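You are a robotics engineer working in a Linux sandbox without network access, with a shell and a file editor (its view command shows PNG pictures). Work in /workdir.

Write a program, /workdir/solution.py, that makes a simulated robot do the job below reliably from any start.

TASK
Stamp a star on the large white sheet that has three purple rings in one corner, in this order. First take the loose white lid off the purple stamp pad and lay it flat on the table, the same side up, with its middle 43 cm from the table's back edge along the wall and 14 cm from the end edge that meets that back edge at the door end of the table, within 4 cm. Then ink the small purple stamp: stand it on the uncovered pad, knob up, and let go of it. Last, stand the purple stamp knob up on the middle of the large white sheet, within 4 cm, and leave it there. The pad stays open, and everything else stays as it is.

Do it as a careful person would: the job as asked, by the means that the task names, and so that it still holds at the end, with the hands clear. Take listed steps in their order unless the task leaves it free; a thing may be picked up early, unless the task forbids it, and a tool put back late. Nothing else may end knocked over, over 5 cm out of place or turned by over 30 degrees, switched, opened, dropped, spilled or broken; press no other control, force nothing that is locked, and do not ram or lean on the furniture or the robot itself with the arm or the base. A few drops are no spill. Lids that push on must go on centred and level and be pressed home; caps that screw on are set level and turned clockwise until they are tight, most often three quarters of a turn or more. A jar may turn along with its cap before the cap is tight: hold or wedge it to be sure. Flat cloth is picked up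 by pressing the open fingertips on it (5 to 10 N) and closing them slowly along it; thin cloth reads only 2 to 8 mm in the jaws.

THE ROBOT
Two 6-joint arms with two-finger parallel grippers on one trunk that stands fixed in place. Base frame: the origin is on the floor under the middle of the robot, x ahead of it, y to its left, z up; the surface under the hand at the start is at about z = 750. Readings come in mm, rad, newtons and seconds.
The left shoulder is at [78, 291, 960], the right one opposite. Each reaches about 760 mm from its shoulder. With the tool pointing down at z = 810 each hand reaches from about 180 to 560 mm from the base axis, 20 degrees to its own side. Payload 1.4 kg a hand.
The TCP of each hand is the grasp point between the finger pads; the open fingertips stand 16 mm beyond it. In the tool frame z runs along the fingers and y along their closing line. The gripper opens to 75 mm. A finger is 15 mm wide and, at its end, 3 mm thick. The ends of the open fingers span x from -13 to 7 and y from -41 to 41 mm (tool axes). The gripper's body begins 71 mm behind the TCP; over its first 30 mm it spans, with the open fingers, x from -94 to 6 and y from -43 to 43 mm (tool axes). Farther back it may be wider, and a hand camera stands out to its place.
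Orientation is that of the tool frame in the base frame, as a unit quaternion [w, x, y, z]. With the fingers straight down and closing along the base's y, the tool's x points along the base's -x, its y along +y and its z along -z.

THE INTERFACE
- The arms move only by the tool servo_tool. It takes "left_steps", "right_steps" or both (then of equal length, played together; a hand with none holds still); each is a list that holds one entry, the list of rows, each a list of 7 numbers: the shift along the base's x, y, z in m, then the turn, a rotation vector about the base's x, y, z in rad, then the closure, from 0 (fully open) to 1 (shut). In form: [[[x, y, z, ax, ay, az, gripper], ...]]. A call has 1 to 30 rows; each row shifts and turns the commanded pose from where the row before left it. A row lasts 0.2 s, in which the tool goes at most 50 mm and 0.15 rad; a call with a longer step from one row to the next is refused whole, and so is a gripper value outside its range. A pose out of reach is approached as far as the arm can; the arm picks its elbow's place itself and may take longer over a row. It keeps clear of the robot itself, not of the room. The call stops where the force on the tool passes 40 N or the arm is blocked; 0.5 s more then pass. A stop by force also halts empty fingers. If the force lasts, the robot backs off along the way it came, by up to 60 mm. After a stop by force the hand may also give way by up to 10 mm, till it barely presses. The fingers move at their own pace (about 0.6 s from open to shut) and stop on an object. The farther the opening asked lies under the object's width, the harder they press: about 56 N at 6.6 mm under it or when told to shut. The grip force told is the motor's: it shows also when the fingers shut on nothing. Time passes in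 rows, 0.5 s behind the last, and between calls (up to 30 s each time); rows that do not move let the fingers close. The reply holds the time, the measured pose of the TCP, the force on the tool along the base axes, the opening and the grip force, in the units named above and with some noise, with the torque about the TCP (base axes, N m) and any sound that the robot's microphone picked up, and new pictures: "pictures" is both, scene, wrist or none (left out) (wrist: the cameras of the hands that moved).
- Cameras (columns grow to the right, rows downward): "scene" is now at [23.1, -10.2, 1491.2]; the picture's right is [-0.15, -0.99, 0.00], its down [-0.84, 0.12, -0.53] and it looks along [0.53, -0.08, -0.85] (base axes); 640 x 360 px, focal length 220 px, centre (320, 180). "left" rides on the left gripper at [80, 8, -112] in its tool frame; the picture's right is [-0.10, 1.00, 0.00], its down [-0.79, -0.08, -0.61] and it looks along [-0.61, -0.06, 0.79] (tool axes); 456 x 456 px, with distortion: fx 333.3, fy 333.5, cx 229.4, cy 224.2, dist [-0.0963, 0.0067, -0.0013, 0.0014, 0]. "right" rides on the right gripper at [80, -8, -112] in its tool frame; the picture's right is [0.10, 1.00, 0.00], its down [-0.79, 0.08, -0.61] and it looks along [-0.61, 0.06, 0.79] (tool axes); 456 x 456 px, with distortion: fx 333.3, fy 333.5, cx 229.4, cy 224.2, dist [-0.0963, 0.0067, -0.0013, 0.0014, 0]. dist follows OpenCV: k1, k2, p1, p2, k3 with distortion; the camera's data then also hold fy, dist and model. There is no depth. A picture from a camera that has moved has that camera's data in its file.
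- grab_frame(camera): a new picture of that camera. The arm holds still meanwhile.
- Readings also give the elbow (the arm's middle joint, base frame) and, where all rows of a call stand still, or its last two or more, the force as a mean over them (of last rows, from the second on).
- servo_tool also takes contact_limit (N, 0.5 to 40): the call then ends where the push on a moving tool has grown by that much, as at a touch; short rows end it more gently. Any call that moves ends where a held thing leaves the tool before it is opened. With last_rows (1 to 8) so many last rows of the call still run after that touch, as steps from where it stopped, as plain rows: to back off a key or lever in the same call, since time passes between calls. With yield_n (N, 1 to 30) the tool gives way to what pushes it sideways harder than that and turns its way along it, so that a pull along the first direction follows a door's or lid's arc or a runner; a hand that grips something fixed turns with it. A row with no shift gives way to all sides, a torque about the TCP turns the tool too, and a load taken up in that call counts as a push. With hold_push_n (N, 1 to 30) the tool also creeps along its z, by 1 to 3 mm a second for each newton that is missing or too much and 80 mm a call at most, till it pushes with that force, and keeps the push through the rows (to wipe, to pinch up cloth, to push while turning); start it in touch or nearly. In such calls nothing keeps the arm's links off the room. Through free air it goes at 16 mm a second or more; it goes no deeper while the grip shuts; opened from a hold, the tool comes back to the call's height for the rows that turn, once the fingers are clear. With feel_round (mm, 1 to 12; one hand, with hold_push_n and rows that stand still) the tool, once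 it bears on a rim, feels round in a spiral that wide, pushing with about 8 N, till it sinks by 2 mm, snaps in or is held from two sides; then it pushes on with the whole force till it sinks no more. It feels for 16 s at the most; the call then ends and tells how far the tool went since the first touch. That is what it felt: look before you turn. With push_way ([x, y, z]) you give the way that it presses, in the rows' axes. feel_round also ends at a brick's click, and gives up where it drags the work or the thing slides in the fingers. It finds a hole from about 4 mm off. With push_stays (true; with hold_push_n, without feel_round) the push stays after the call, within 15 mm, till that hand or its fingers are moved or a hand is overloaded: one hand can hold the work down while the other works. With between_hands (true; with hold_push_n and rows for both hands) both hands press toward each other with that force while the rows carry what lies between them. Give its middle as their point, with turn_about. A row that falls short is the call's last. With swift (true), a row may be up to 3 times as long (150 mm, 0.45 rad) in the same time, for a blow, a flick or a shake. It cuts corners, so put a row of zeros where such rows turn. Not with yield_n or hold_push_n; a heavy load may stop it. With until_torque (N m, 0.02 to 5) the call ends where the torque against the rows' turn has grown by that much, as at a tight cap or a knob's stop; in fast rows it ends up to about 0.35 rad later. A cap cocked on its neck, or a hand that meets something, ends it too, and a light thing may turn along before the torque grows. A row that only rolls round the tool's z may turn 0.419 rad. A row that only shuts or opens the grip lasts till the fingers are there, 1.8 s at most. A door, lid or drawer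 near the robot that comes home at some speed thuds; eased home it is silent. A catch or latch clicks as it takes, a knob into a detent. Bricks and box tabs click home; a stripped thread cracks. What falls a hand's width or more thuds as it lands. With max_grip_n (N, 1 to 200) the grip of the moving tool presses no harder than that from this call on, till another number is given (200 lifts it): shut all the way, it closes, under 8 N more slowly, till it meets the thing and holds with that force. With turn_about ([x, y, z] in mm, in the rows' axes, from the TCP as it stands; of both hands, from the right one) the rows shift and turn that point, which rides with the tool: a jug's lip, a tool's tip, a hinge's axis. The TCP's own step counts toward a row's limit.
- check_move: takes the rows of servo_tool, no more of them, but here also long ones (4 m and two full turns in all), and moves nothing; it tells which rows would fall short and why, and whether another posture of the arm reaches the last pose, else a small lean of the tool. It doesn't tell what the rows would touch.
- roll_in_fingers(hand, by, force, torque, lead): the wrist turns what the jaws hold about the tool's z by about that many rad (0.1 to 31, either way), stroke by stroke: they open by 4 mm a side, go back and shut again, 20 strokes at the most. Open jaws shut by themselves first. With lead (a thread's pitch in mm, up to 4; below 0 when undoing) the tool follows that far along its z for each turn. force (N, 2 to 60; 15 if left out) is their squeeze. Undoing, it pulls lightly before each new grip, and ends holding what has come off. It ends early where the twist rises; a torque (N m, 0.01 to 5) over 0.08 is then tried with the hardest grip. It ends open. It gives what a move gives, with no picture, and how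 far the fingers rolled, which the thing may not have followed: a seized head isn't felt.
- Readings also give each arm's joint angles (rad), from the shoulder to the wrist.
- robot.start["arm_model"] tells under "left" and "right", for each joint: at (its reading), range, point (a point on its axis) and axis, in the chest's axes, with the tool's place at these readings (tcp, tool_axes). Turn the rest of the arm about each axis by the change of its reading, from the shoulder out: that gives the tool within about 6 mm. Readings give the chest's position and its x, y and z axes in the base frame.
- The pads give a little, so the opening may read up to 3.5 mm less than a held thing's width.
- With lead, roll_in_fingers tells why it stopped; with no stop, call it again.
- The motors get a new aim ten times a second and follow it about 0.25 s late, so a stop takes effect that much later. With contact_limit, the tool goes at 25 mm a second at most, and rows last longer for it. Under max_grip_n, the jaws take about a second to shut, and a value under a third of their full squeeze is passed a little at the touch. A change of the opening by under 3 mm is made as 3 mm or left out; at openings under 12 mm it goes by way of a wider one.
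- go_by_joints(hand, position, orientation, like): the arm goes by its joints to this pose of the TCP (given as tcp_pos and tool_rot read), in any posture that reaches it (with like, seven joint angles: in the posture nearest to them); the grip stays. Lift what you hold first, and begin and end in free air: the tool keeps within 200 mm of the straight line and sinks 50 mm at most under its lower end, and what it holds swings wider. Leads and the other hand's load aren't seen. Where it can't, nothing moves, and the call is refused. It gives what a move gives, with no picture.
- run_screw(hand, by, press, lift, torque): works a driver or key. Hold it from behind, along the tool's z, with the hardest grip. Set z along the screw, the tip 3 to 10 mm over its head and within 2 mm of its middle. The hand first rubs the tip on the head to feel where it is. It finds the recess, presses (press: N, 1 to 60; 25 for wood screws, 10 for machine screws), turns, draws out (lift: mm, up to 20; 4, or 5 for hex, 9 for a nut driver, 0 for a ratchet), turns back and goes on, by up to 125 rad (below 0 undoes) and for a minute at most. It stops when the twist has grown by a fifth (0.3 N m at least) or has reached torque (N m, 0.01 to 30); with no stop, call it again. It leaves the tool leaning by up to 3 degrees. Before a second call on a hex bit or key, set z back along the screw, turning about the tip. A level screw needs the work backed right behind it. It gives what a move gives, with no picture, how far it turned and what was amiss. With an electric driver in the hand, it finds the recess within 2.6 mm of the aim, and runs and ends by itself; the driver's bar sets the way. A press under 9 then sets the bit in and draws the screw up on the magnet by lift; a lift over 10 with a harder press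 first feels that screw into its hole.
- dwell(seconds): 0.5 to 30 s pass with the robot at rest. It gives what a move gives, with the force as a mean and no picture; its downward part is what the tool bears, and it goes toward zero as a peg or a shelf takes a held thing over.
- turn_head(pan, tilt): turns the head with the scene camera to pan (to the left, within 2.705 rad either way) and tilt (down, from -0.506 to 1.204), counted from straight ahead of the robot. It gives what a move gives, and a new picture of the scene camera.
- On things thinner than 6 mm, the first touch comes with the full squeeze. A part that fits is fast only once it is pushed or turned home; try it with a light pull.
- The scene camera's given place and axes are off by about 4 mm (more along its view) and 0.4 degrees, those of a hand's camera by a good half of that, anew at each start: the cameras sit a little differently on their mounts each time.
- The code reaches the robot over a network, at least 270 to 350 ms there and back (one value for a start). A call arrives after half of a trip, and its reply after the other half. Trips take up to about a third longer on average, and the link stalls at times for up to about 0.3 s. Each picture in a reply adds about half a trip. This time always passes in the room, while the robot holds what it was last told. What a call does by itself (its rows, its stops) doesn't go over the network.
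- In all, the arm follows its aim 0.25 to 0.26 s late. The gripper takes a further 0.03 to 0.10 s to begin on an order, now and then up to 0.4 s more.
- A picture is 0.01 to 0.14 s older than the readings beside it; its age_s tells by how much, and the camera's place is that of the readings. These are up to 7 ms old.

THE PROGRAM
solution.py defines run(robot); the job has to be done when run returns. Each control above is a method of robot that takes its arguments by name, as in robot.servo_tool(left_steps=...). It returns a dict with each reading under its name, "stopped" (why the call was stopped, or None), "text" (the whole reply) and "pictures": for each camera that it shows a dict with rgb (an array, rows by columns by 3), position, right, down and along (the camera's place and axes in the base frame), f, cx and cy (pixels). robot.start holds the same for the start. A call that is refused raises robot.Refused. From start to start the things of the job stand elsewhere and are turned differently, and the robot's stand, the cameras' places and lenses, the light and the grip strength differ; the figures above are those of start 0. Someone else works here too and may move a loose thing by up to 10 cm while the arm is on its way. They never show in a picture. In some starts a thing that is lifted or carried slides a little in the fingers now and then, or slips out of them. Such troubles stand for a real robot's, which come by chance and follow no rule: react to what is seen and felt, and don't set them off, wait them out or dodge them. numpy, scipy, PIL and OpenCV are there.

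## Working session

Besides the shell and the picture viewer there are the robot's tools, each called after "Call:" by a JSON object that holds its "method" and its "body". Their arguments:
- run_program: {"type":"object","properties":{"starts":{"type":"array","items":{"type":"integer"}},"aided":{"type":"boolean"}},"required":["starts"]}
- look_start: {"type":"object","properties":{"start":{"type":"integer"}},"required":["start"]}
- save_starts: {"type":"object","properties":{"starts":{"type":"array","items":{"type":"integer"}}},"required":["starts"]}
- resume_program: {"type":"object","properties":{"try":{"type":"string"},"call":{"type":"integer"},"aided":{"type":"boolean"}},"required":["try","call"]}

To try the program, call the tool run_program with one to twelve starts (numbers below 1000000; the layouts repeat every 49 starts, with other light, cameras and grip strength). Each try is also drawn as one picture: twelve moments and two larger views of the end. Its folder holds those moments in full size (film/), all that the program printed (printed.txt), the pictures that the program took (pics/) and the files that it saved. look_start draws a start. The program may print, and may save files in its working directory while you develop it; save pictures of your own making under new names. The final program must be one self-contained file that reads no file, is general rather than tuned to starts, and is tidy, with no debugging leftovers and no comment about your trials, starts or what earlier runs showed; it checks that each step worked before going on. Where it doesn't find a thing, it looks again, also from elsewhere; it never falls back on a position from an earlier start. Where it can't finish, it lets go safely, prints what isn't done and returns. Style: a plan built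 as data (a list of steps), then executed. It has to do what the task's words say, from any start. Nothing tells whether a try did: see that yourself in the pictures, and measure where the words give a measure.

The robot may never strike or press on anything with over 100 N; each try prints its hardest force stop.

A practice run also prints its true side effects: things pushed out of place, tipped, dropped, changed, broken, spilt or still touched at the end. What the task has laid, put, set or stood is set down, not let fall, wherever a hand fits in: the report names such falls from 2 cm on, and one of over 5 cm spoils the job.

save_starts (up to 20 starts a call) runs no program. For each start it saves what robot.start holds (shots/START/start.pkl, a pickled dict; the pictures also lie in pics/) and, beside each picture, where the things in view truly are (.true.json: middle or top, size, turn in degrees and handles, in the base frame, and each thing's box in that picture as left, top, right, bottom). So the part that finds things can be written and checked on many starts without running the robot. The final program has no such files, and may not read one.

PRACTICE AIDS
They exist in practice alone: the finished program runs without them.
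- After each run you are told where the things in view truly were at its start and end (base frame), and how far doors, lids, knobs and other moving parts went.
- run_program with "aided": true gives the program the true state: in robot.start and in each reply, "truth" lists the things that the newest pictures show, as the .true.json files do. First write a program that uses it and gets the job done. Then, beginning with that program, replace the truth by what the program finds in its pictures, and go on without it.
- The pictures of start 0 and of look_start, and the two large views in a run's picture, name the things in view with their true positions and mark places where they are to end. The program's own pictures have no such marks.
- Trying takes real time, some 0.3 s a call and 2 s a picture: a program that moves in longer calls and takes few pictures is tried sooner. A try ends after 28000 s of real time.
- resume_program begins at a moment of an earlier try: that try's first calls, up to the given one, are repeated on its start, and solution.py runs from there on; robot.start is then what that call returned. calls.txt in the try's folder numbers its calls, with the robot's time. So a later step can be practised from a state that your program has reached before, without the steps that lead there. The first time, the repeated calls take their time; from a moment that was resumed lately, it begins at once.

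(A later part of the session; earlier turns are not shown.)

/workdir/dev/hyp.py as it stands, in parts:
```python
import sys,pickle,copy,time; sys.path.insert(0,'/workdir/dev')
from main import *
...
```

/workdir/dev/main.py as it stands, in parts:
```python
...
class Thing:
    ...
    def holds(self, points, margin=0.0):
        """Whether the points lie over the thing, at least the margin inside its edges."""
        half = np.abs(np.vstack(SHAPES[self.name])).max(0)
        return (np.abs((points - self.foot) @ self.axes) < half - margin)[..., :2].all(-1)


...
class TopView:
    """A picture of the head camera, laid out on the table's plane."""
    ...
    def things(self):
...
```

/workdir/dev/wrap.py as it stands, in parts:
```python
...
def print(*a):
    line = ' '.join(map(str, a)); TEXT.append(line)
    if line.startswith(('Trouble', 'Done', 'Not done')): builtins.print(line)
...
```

```bash
cd /workdir; cp dev/main.py solution.py; cp dev/main.py dev/main_v6.py; awk 'length > 120' solution.py | wc -l; grep -n "truth\|pickle\|open(\|scores\|imwrite" solution.py; grep -n "#" solution.py | grep -v -- '------'; sed -n '/^Step = /,$p' solution.py
```

```text
0
65:# Each thing as convex parts in its own axes, from the middle of its foot.
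77:# One finger in the tool's axes, with y from its inner face: its outline as the hand camera sees it, and its bulk.
85:# How far a fit may turn and shift a thing (about and along the base's x, y, z).
408:    SLACK = np.array([3, 11, 5, 5, 3, 4]) / 1000   # by so many rad a joint's aim must lead before it moves
593:# A stage of the approach: its height over the grip, its tolerance, the jaws' opening, and whether to look from there.
842:# The head checks a step's result (`holds`), and then the hand's camera does (`checks`), which shows that the stamp
843:# is upright. A lasting step has to hold at the end too; any other only has to have held once.
Step = namedtuple("Step", "words thing target actions holds checks lasting")
PICK_UP = [Transfer.sight, Transfer.approach, Transfer.take, Transfer.lift_clear]
PLAN = [
    Step("lay the lid on the table", "lid", Scene.lid_place,
         [Transfer.inspect, Transfer.orient_lid, *PICK_UP, Transfer.check_pad_stayed, Transfer.carry,
          Transfer.set_down],
         holds=Scene.lid_is_laid, checks=[], lasting=True),
    Step("stand the stamp on the pad", "stamp", Scene.ink_place,
         [Transfer.inspect, *PICK_UP, Transfer.carry, Transfer.aim_at_pad, Transfer.set_down],
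         holds=Scene.stamp_is_on_pad, checks=[Transfer.inspect, Transfer.sight], lasting=False),
    Step("stand the stamp on the sheet", "stamp", Scene.sheet_place,
         [Transfer.inspect, *PICK_UP, Transfer.carry, Transfer.aim_at_sheet, Transfer.set_down],
         holds=Scene.stamp_is_on_sheet, checks=[Transfer.inspect, Transfer.sight], lasting=True),
]
ROUNDS = 20


def steps_left(scene, done):
    """The plan from the first step that is not done, or whose result has not lasted."""
    for number, step in enumerate(PLAN):
        if step.words not in done or (step.lasting and not step.holds(scene)):
            return PLAN[number:]
    return []


def work_at(step, scene):
    """Check the step if the head sees its result, else carry it out. Tells whether it is known to be done."""
    transfer, holds = Transfer(scene, step), step.holds(scene)
    try:
        for action in step.checks if holds else step.actions:
            action(transfer)
    except Failed:
        transfer.abandon()
        raise
    return holds


def run(robot):
    link = Link(robot)
    scene = Scene(link, [Hand(link, "left"), Hand(link, "right")])
    left, done = PLAN, set()
    for rounds_left in range(ROUNDS, -1, -1):
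        try:
            scene.survey()
            left = steps_left(scene, done)
            if not left or not rounds_left:
                break
            done.discard(left[0].words)
            if work_at(left[0], scene):
                done.add(left[0].words)
        except Failed as failure:
            print(f"Trouble at '{left[0].words}': {failure}")
            scene.gazes.rotate(-1)
    print("Not done: " + "; ".join(step.words for step in left) if left else "Done.")
```

Call:
{"method": "run_program", "body": {"starts": [40,41,42,43,44,45,46,47,48,77777], "aided": false}}

```text
start 40: the program ran to its end; ended at 291 s after 139 calls; force stops 0; side effects: none; picture: runs/027_start40/film.png
truly, at the start (base frame, mm): stamp pad lid middle [638.0, 48.0, 758.0], turned -19.0 degrees; door end table area top [392.0, 131.0, 750.0], turned -45.0 degrees; star stamp middle [559.0, -54.0, 763.0], turned -46.0 degrees; stamp pad middle [638.0, 50.0, 757.0], turned -19.0 degrees; stamped sheet middle [716.0, -190.0, 750.0], its own corners [[537.0, -219.0, 750.0], [684.0, -369.0, 750.0], [895.0, -160.0, 750.0], [748.0, -11.0, 750.0]], 100% lying open
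truly, at the end (base frame, mm): stamp pad lid middle [389.0, 131.0, 756.0], turned -38.0 degrees; door end table area top [392.0, 131.0, 750.0], turned -45.0 degrees; star stamp middle [707.0, -178.0, 764.0], turned -57.0 degrees; stamp pad middle [642.0, 64.0, 757.0], turned -16.0 degrees; stamped sheet middle [716.0, -190.0, 750.0], its own corners [[537.0, -219.0, 750.0], [684.0, -369.0, 750.0], [895.0, -160.0, 750.0], [748.0, -11.0, 750.0]], 100% lying open
Trouble at 'lay the lid on the table': the lid slipped out of the fingers
Trouble at 'lay the lid on the table': the left hand was stopped: stopped in row 3 (left hand): the held thing left the tool; the commanded pose is now the measured one
Done.

start 41: the program ran to its end; ended at 213 s after 100 calls; force stops 0; side effects: none; picture: runs/027_start41/film.png
truly, at the start (base frame, mm): stamp pad lid middle [638.0, 119.0, 758.0], turned -19.0 degrees; door end table area top [392.0, 202.0, 750.0], turned -45.0 degrees; star stamp middle [629.0, -22.0, 763.0], turned 149.0 degrees; stamp pad middle [638.0, 121.0, 757.0], turned -19.0 degrees; stamped sheet middle [716.0, -119.0, 750.0], its own corners [[537.0, -149.0, 750.0], [684.0, -298.0, 750.0], [895.0, -89.0, 750.0], [748.0, 60.0, 750.0]], 100% lying open
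truly, at the end (base frame, mm): stamp pad lid middle [400.0, 196.0, 756.0], turned -44.0 degrees; door end table area top [392.0, 202.0, 750.0], turned -45.0 degrees; star stamp middle [710.0, -122.0, 764.0], turned 136.0 degrees; stamp pad middle [636.0, 124.0, 757.0], turned -19.0 degrees; stamped sheet middle [717.0, -116.0, 750.0], its own corners [[538.0, -147.0, 750.0], [686.0, -295.0, 750.0], [896.0, -86.0, 750.0], [748.0, 63.0, 750.0]], 100% lying open
Done.

start 42: the program ran to its end; ended at 233 s after 110 calls; force stops 0; side effects: none; picture: runs/027_start42/film.png
truly, at the start (base frame, mm): stamp pad lid middle [602.0, 84.0, 758.0], turned -19.0 degrees; door end table area top [357.0, 166.0, 750.0], turned -45.0 degrees; star stamp middle [587.0, -69.0, 763.0], turned 180.0 degrees; stamp pad middle [603.0, 85.0, 757.0], turned -19.0 degrees; stamped sheet middle [681.0, -154.0, 750.0], its own corners [[501.0, -184.0, 750.0], [649.0, -333.0, 750.0], [860.0, -124.0, 750.0], [712.0, 25.0, 750.0]], 100% lying open
truly, at the end (base frame, mm): stamp pad lid middle [362.0, 172.0, 756.0], turned -43.0 degrees; door end table area top [357.0, 166.0, 750.0], turned -45.0 degrees; star stamp middle [673.0, -158.0, 764.0], turned 171.0 degrees; stamp pad middle [599.0, 85.0, 757.0], turned -17.0 degrees; stamped sheet middle [681.0, -154.0, 750.0], its own corners [[501.0, -184.0, 750.0], [649.0, -333.0, 750.0], [860.0, -124.0, 750.0], [712.0, 25.0, 750.0]], 100% lying open
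Done.

start 43: the program ran to its end; ended at 218 s after 104 calls; force stops 0; side effects: none; picture: runs/027_start43/film.png
truly, at the start (base frame, mm): stamp pad lid middle [638.0, 119.0, 758.0], turned -19.0 degrees; door end table area top [392.0, 202.0, 750.0], turned -45.0 degrees; star stamp middle [590.0, -26.0, 763.0], turned -50.0 degrees; stamp pad middle [638.0, 120.0, 757.0], turned -19.0 degrees; stamped sheet middle [716.0, -119.0, 750.0], its own corners [[537.0, -149.0, 750.0], [684.0, -298.0, 750.0], [895.0, -89.0, 750.0], [748.0, 60.0, 750.0]], 100% lying open
truly, at the end (base frame, mm): stamp pad lid middle [400.0, 197.0, 756.0], turned -45.0 degrees; door end table area top [392.0, 202.0, 750.0], turned -45.0 degrees; star stamp middle [713.0, -122.0, 764.0], turned -58.0 degrees; stamp pad middle [636.0, 121.0, 757.0], turned -18.0 degrees; stamped sheet middle [716.0, -119.0, 750.0], its own corners [[537.0, -149.0, 750.0], [685.0, -298.0, 750.0], [896.0, -89.0, 750.0], [748.0, 60.0, 750.0]], 100% lying open
Done.

start 44: the program ran to its end; ended at 235 s after 110 calls; force stops 0; side effects: none; picture: runs/027_start44/film.png
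truly, at the start (base frame, mm): stamp pad lid middle [638.0, 119.0, 758.0], turned -19.0 degrees; door end table area top [392.0, 202.0, 750.0], turned -45.0 degrees; star stamp middle [562.0, -19.0, 763.0], turned 71.0 degrees; stamp pad middle [638.0, 120.0, 757.0], turned -19.0 degrees; stamped sheet middle [716.0, -119.0, 750.0], its own corners [[537.0, -149.0, 750.0], [684.0, -298.0, 750.0], [895.0, -89.0, 750.0], [748.0, 60.0, 750.0]], 100% lying open
truly, at the end (base frame, mm): stamp pad lid middle [393.0, 195.0, 756.0], turned -45.0 degrees; door end table area top [392.0, 202.0, 750.0], turned -45.0 degrees; star stamp middle [710.0, -122.0, 764.0], turned 64.0 degrees; stamp pad middle [635.0, 120.0, 757.0], turned -18.0 degrees; stamped sheet middle [716.0, -119.0, 750.0], its own corners [[537.0, -149.0, 750.0], [684.0, -298.0, 750.0], [895.0, -89.0, 750.0], [748.0, 60.0, 750.0]], 100% lying open
Done.

start 45: the program ran to its end; ended at 221 s after 104 calls; force stops 0; side effects: none; picture: runs/027_start45/film.png
truly, at the start (base frame, mm): stamp pad lid middle [602.0, 84.0, 758.0], turned -19.0 degrees; door end table area top [357.0, 166.0, 750.0], turned -45.0 degrees; star stamp middle [554.0, -45.0, 763.0], turned -176.0 degrees; stamp pad middle [603.0, 85.0, 757.0], turned -19.0 degrees; stamped sheet middle [681.0, -154.0, 750.0], its own corners [[501.0, -184.0, 750.0], [649.0, -333.0, 750.0], [860.0, -124.0, 750.0], [712.0, 25.0, 750.0]], 100% lying open; sun stamp middle [778.0, 71.0, 763.0], turned -45.0 degrees
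truly, at the end (base frame, mm): stamp pad lid middle [372.0, 168.0, 756.0], turned -46.0 degrees; door end table area top [357.0, 166.0, 750.0], turned -45.0 degrees; star stamp middle [667.0, -155.0, 764.0], turned 174.0 degrees; stamp pad middle [600.0, 87.0, 757.0], turned -19.0 degrees; stamped sheet middle [681.0, -154.0, 750.0], its own corners [[501.0, -184.0, 750.0], [649.0, -333.0, 750.0], [860.0, -124.0, 750.0], [712.0, 25.0, 750.0]], 100% lying open
Done.

start 46: the program ran to its end; ended at 230 s after 107 calls; force stops 0; side effects: none; picture: runs/027_start46/film.png
truly, at the start (base frame, mm): stamp pad lid middle [602.0, 84.0, 758.0], turned -19.0 degrees; door end table area top [357.0, 166.0, 750.0], turned -45.0 degrees; star stamp middle [608.0, -44.0, 763.0], turned -86.0 degrees; stamp pad middle [603.0, 85.0, 757.0], turned -19.0 degrees; stamped sheet middle [681.0, -154.0, 750.0], its own corners [[501.0, -184.0, 750.0], [649.0, -333.0, 750.0], [860.0, -124.0, 750.0], [712.0, 25.0, 750.0]], 100% lying open
truly, at the end (base frame, mm): stamp pad lid middle [354.0, 155.0, 756.0], turned -41.0 degrees; door end table area top [357.0, 166.0, 750.0], turned -45.0 degrees; star stamp middle [678.0, -156.0, 764.0], turned -99.0 degrees; stamp pad middle [601.0, 86.0, 757.0], turned -18.0 degrees; stamped sheet middle [681.0, -154.0, 750.0], its own corners [[501.0, -184.0, 750.0], [649.0, -333.0, 750.0], [860.0, -124.0, 750.0], [712.0, 25.0, 750.0]], 100% lying open
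Done.

start 47: the program ran to its end; ended at 234 s after 110 calls; force stops 0; side effects: none; picture: runs/027_start47/film.png
truly, at the start (base frame, mm): stamp pad lid middle [602.0, 84.0, 758.0], turned -19.0 degrees; door end table area top [357.0, 166.0, 750.0], turned -45.0 degrees; star stamp middle [537.0, -39.0, 763.0], turned -30.0 degrees; stamp pad middle [603.0, 85.0, 757.0], turned -19.0 degrees; stamped sheet middle [681.0, -154.0, 750.0], its own corners [[501.0, -184.0, 750.0], [649.0, -333.0, 750.0], [860.0, -124.0, 750.0], [712.0, 25.0, 750.0]], 100% lying open
truly, at the end (base frame, mm): stamp pad lid middle [360.0, 149.0, 756.0], turned -45.0 degrees; door end table area top [357.0, 166.0, 750.0], turned -45.0 degrees; star stamp middle [668.0, -160.0, 764.0], turned -39.0 degrees; stamp pad middle [602.0, 85.0, 757.0], turned -18.0 degrees; stamped sheet middle [681.0, -154.0, 750.0], its own corners [[501.0, -184.0, 750.0], [649.0, -333.0, 750.0], [860.0, -124.0, 750.0], [712.0, 25.0, 750.0]], 100% lying open
Done.

start 48: the program ran to its end; ended at 238 s after 112 calls; force stops 0; side effects: none; picture: runs/027_start48/film.png
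truly, at the start (base frame, mm): stamp pad lid middle [638.0, 48.0, 758.0], turned -19.0 degrees; door end table area top [392.0, 131.0, 750.0], turned -45.0 degrees; star stamp middle [624.0, -81.0, 763.0], turned -111.0 degrees; stamp pad middle [638.0, 50.0, 757.0], turned -19.0 degrees; stamped sheet middle [716.0, -190.0, 750.0], its own corners [[537.0, -219.0, 750.0], [684.0, -369.0, 750.0], [895.0, -160.0, 750.0], [748.0, -11.0, 750.0]], 100% lying open
truly, at the end (base frame, mm): stamp pad lid middle [398.0, 137.0, 756.0], turned -45.0 degrees; door end table area top [392.0, 131.0, 750.0], turned -45.0 degrees; star stamp middle [707.0, -191.0, 764.0], turned -123.0 degrees; stamp pad middle [636.0, 51.0, 757.0], turned -19.0 degrees; stamped sheet middle [717.0, -188.0, 750.0], its own corners [[537.0, -216.0, 750.0], [684.0, -367.0, 750.0], [896.0, -159.0, 750.0], [749.0, -9.0, 750.0]], 100% lying open
Done.

start 77777: the program ran to its end; ended at 227 s after 107 calls; force stops 0; side effects: none; picture: runs/027_start77777/film.png
truly, at the start (base frame, mm): stamp pad lid middle [638.0, 119.0, 758.0], turned -19.0 degrees; door end table area top [392.0, 202.0, 750.0], turned -45.0 degrees; star stamp middle [608.0, 4.0, 763.0], turned 142.0 degrees; stamp pad middle [638.0, 120.0, 757.0], turned -19.0 degrees; stamped sheet middle [716.0, -119.0, 750.0], its own corners [[537.0, -149.0, 750.0], [684.0, -298.0, 750.0], [895.0, -89.0, 750.0], [748.0, 60.0, 750.0]], 100% lying open
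truly, at the end (base frame, mm): stamp pad lid middle [406.0, 192.0, 756.0], turned -41.0 degrees; door end table area top [392.0, 202.0, 750.0], turned -45.0 degrees; star stamp middle [710.0, -123.0, 764.0], turned 128.0 degrees; stamp pad middle [638.0, 120.0, 757.0], turned -19.0 degrees; stamped sheet middle [719.0, -121.0, 750.0], its own corners [[539.0, -150.0, 750.0], [686.0, -300.0, 750.0], [899.0, -93.0, 750.0], [752.0, 57.0, 750.0]], 100% lying open
Done.
```

```bash
cd /workdir; python3 - <<'E'
import sys,json,cv2,glob,numpy as np
sys.path.insert(0,'/workdir/dev')
from main import *
S=[40,41,42,43,44,45,46,47,48,77777]
lid=[(389,131,392,131),(400,196,392,202),(362,172,357,166),(400,197,392,202),(393,195,392,202),(372,168,357,166),(354,155,357,166),(360,149,357,166),(398,137,392,131),(406,192,392,202)]
st=[(707,-178,716,-190),(710,-122,717,-116),(673,-158,681,-154),(713,-122,716,-119),(710,-122,716,-119),(667,-155,681,-154),(678,-156,681,-154),(668,-160,681,-154),(707,-191,717,-188),(710,-123,719,-121)]
d=lambda r:round(float(np.hypot(r[0]-r[2],r[1]-r[3])))
print('lid',[d(r) for r in lid],'stamp',[d(r) for r in st])
A,B=[],[]
for s in S:
    fs=sorted(glob.glob(f'runs/027_start{s}/pics/*.png'))
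    onpad=None
    for f in fs:
        if f.endswith('scene.png') and '000_' not in f:
            j=json.load(open(f[:-4]+'.json')); j['rgb']=cv2.imread(f)[...,::-1].copy()
            try: T=TopView(j).things()
            except Failed: continue
            if 'pad' in T and 'stamp' in T and T['pad'].holds(T['stamp'].foot): onpad=f; break
    after=[f for f in fs if f>onpad and not f.endswith('scene.png')]
    for L,f in ((A,after[2]),(B,[f for f in fs if not f.endswith('scene.png')][-1])):
        im=cv2.imread(f)[0:260,80:380].astype(float); im=np.clip(im*230/np.percentile(im,99),0,255).astype(np.uint8)
        cv2.putText(im,f"{s} {f.split('/')[-1][:-4]}",(4,250),0,0.6,(0,255,255),2); L.append(im)
cv2.imwrite('/tmp/m.png',np.vstack([np.hstack(A[:5]),np.hstack(A[5:]),np.hstack(B[:5]),np.hstack(B[5:])]))
E
cat runs/027_start40/printed.txt; sed -n 15,70p runs/027_start40/calls.txt | tr '\n' ';'; ls runs/027_start40/pics | grep png | tr '\n' ' '
```

```text
lid [3, 10, 8, 9, 7, 15, 11, 17, 8, 17] stamp [15, 9, 9, 4, 7, 14, 4, 14, 10, 9]
Trouble at 'lay the lid on the table': the lid slipped out of the fingers
Trouble at 'lay the lid on the table': the left hand was stopped: stopped in row 3 (left hand): the held thing left the tool; the commanded pose is now the measured one
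Done.
15 31.6 s servo_tool;16 31.9 s grab_frame;17 35.0 s servo_tool;18 37.5 s servo_tool;19 39.3 s servo_tool;20 39.6 s grab_frame;21 40.2 s grab_frame;22 43.2 s servo_tool;23 45.5 s servo_tool;24 48.1 s servo_tool;25 52.8 s servo_tool;26 54.3 s turn_head;27 54.8 s grab_frame;28 61.1 s servo_tool;29 61.5 s grab_frame;30 62.1 s grab_frame;31 62.7 s grab_frame;32 64.1 s grab_frame;33 67.0 s servo_tool;34 67.3 s grab_frame;35 70.2 s servo_tool;36 72.0 s servo_tool;37 72.3 s grab_frame;38 75.0 s servo_tool;39 75.4 s grab_frame;40 78.1 s servo_tool;41 80.3 s servo_tool;42 82.7 s servo_tool;43 85.4 s servo_tool;44 90.3 s servo_tool;45 92.0 s turn_head;46 92.5 s grab_frame;47 98.8 s servo_tool;48 99.1 s grab_frame;49 99.7 s grab_frame;50 100.3 s grab_frame;51 101.7 s grab_frame;52 104.5 s servo_tool;53 104.8 s grab_frame;54 107.8 s servo_tool;55 108.1 s grab_frame;56 110.7 s servo_tool;57 111.1 s grab_frame;58 114.6 s servo_tool;59 116.9 s servo_tool;60 119.0 s servo_tool;61 119.4 s grab_frame;62 122.6 s servo_tool;63 125.4 s servo_tool;64 128.2 s servo_tool;65 130.7 s servo_tool;66 132.3 s servo_tool;67 134.0 s servo_tool;68 135.7 s servo_tool;69 137.4 s servo_tool;70 140.0 s servo_tool;000_left.png 000_right.png 000_scene.png 004_scene.png 005_scene.png 008_left.png 009_left.png 010_left.png 011_left.png 015_left.png 017_left.png 020_left.png 025_left.png 026_left.png 034_scene.png 035_scene.png 038_left.png 039_left.png 040_left.png 041_left.png 044_left.png 047_left.png 050_left.png 058_scene.png 059_scene.png 062_left.png 063_left.png 064_left.png 065_left.png 068_left.png 070_left.png 073_left.png 078_left.png 095_scene.png 096_scene.png 098_left.png 099_left.png 101_left.png 103_left.png 105_left.png 111_left.png 115_left.png 116_left.png 124_scene.png 126_left.png 127_left.png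 128_left.png 131_scene.png 133_right.png 134_right.png 135_right.png 138_right.png 141_right.png 147_right.png 153_scene.png 154_right.png 155_right.png 163_scene.png 165_right.png 166_right.png 167_right.png 169_scene.png 
```

View /tmp/m.png

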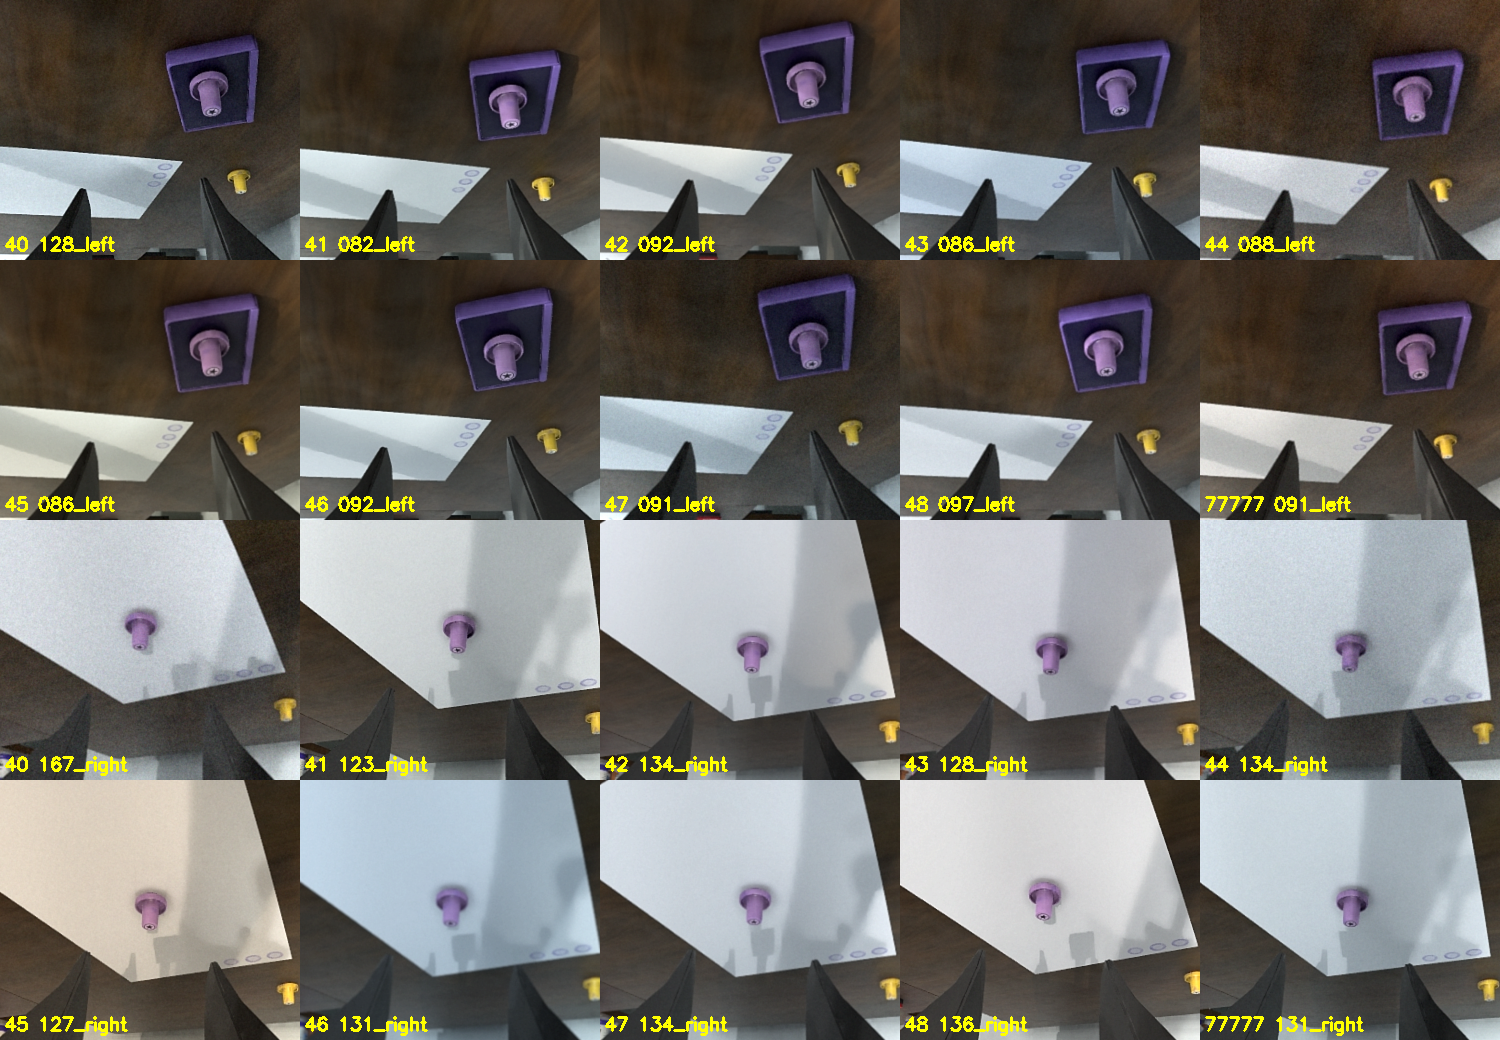

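View /workdir/runs/027_start40/film.png

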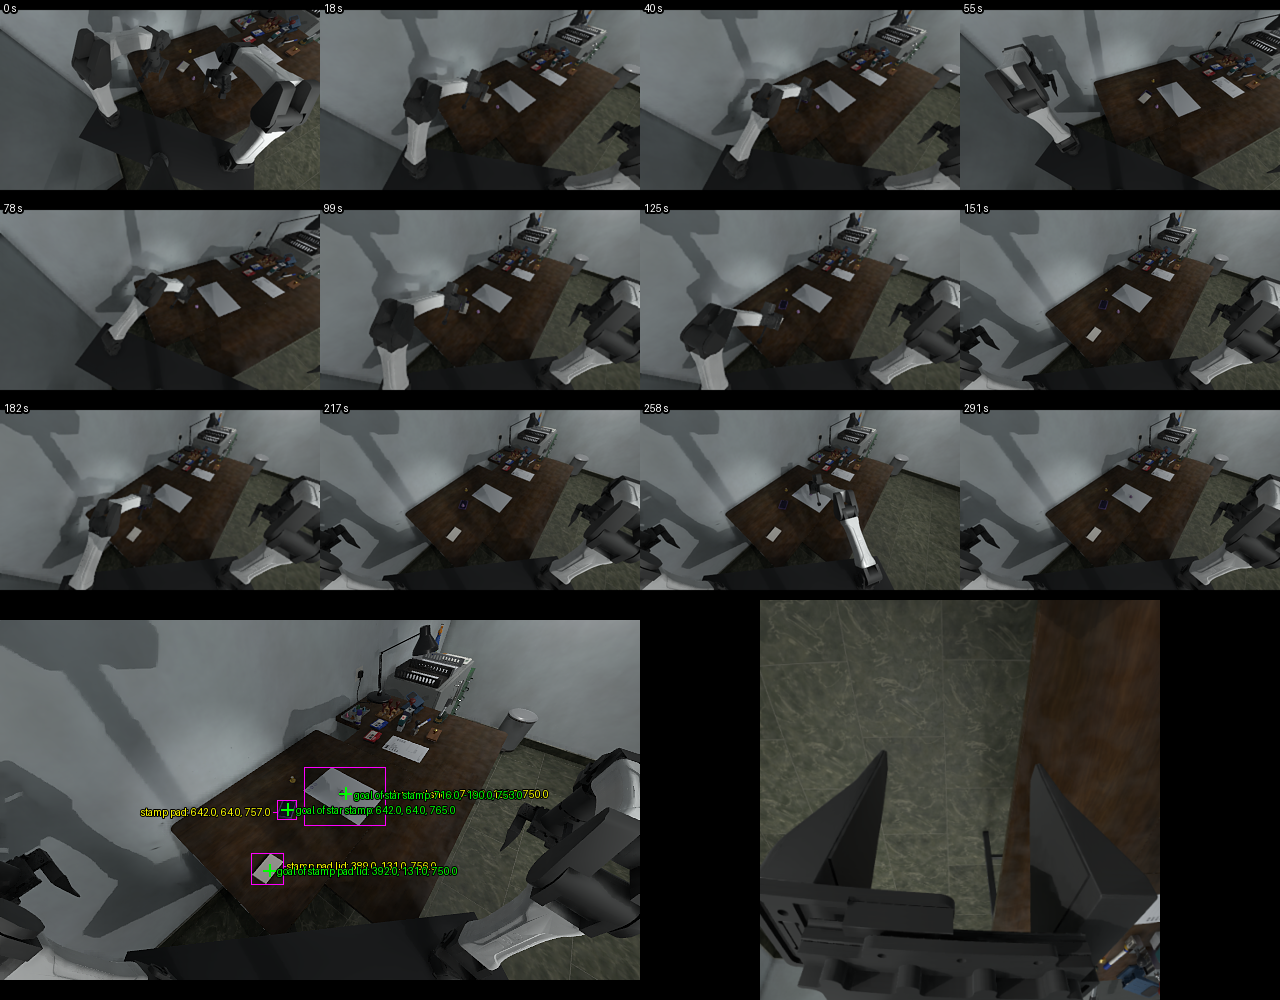

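```bash
cd /workdir; python3 - <<'E'
import cv2,numpy as np
d='runs/027_start40/pics/'
n=['020_left','026_left','041_left','050_left','065_left','073_left','078_left','115_left']
ims=[cv2.imread(d+k+'.png')[:340] for k in n]
ims=[np.clip(i.astype(float)*1.5,0,255).astype(np.uint8) for i in ims]
for i,k in zip(ims,n): cv2.putText(i,k,(5,20),0,0.7,(0,255,255),2)
cv2.imwrite('/tmp/m.png',np.vstack([np.hstack(ims[:4]),np.hstack(ims[4:])]))
E
cmp solution.py runs/027_start40/solution.py && echo same file as tried
```

```text
same file as tried
```

View /tmp/m.png

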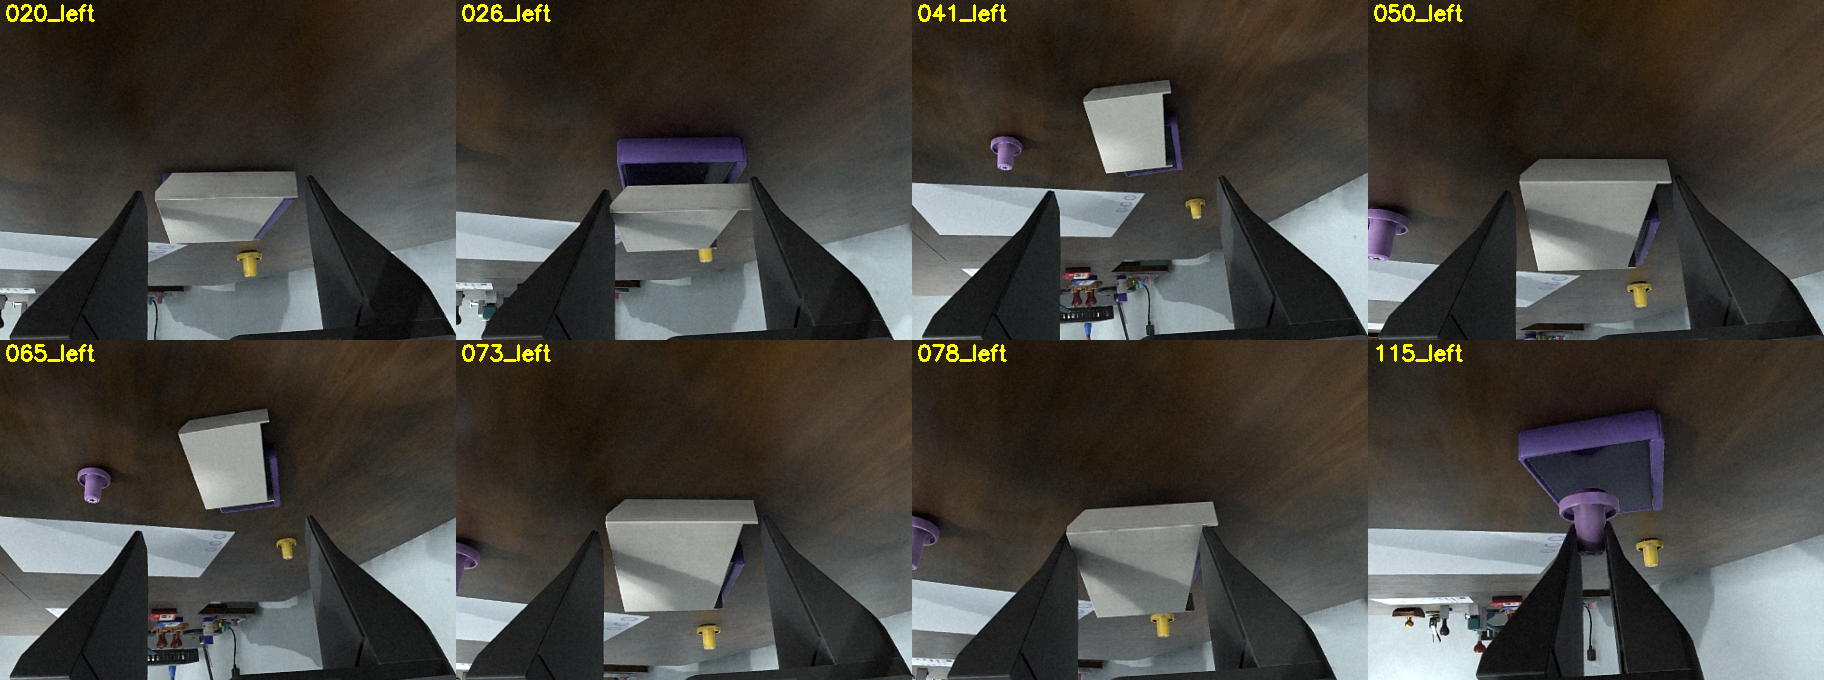

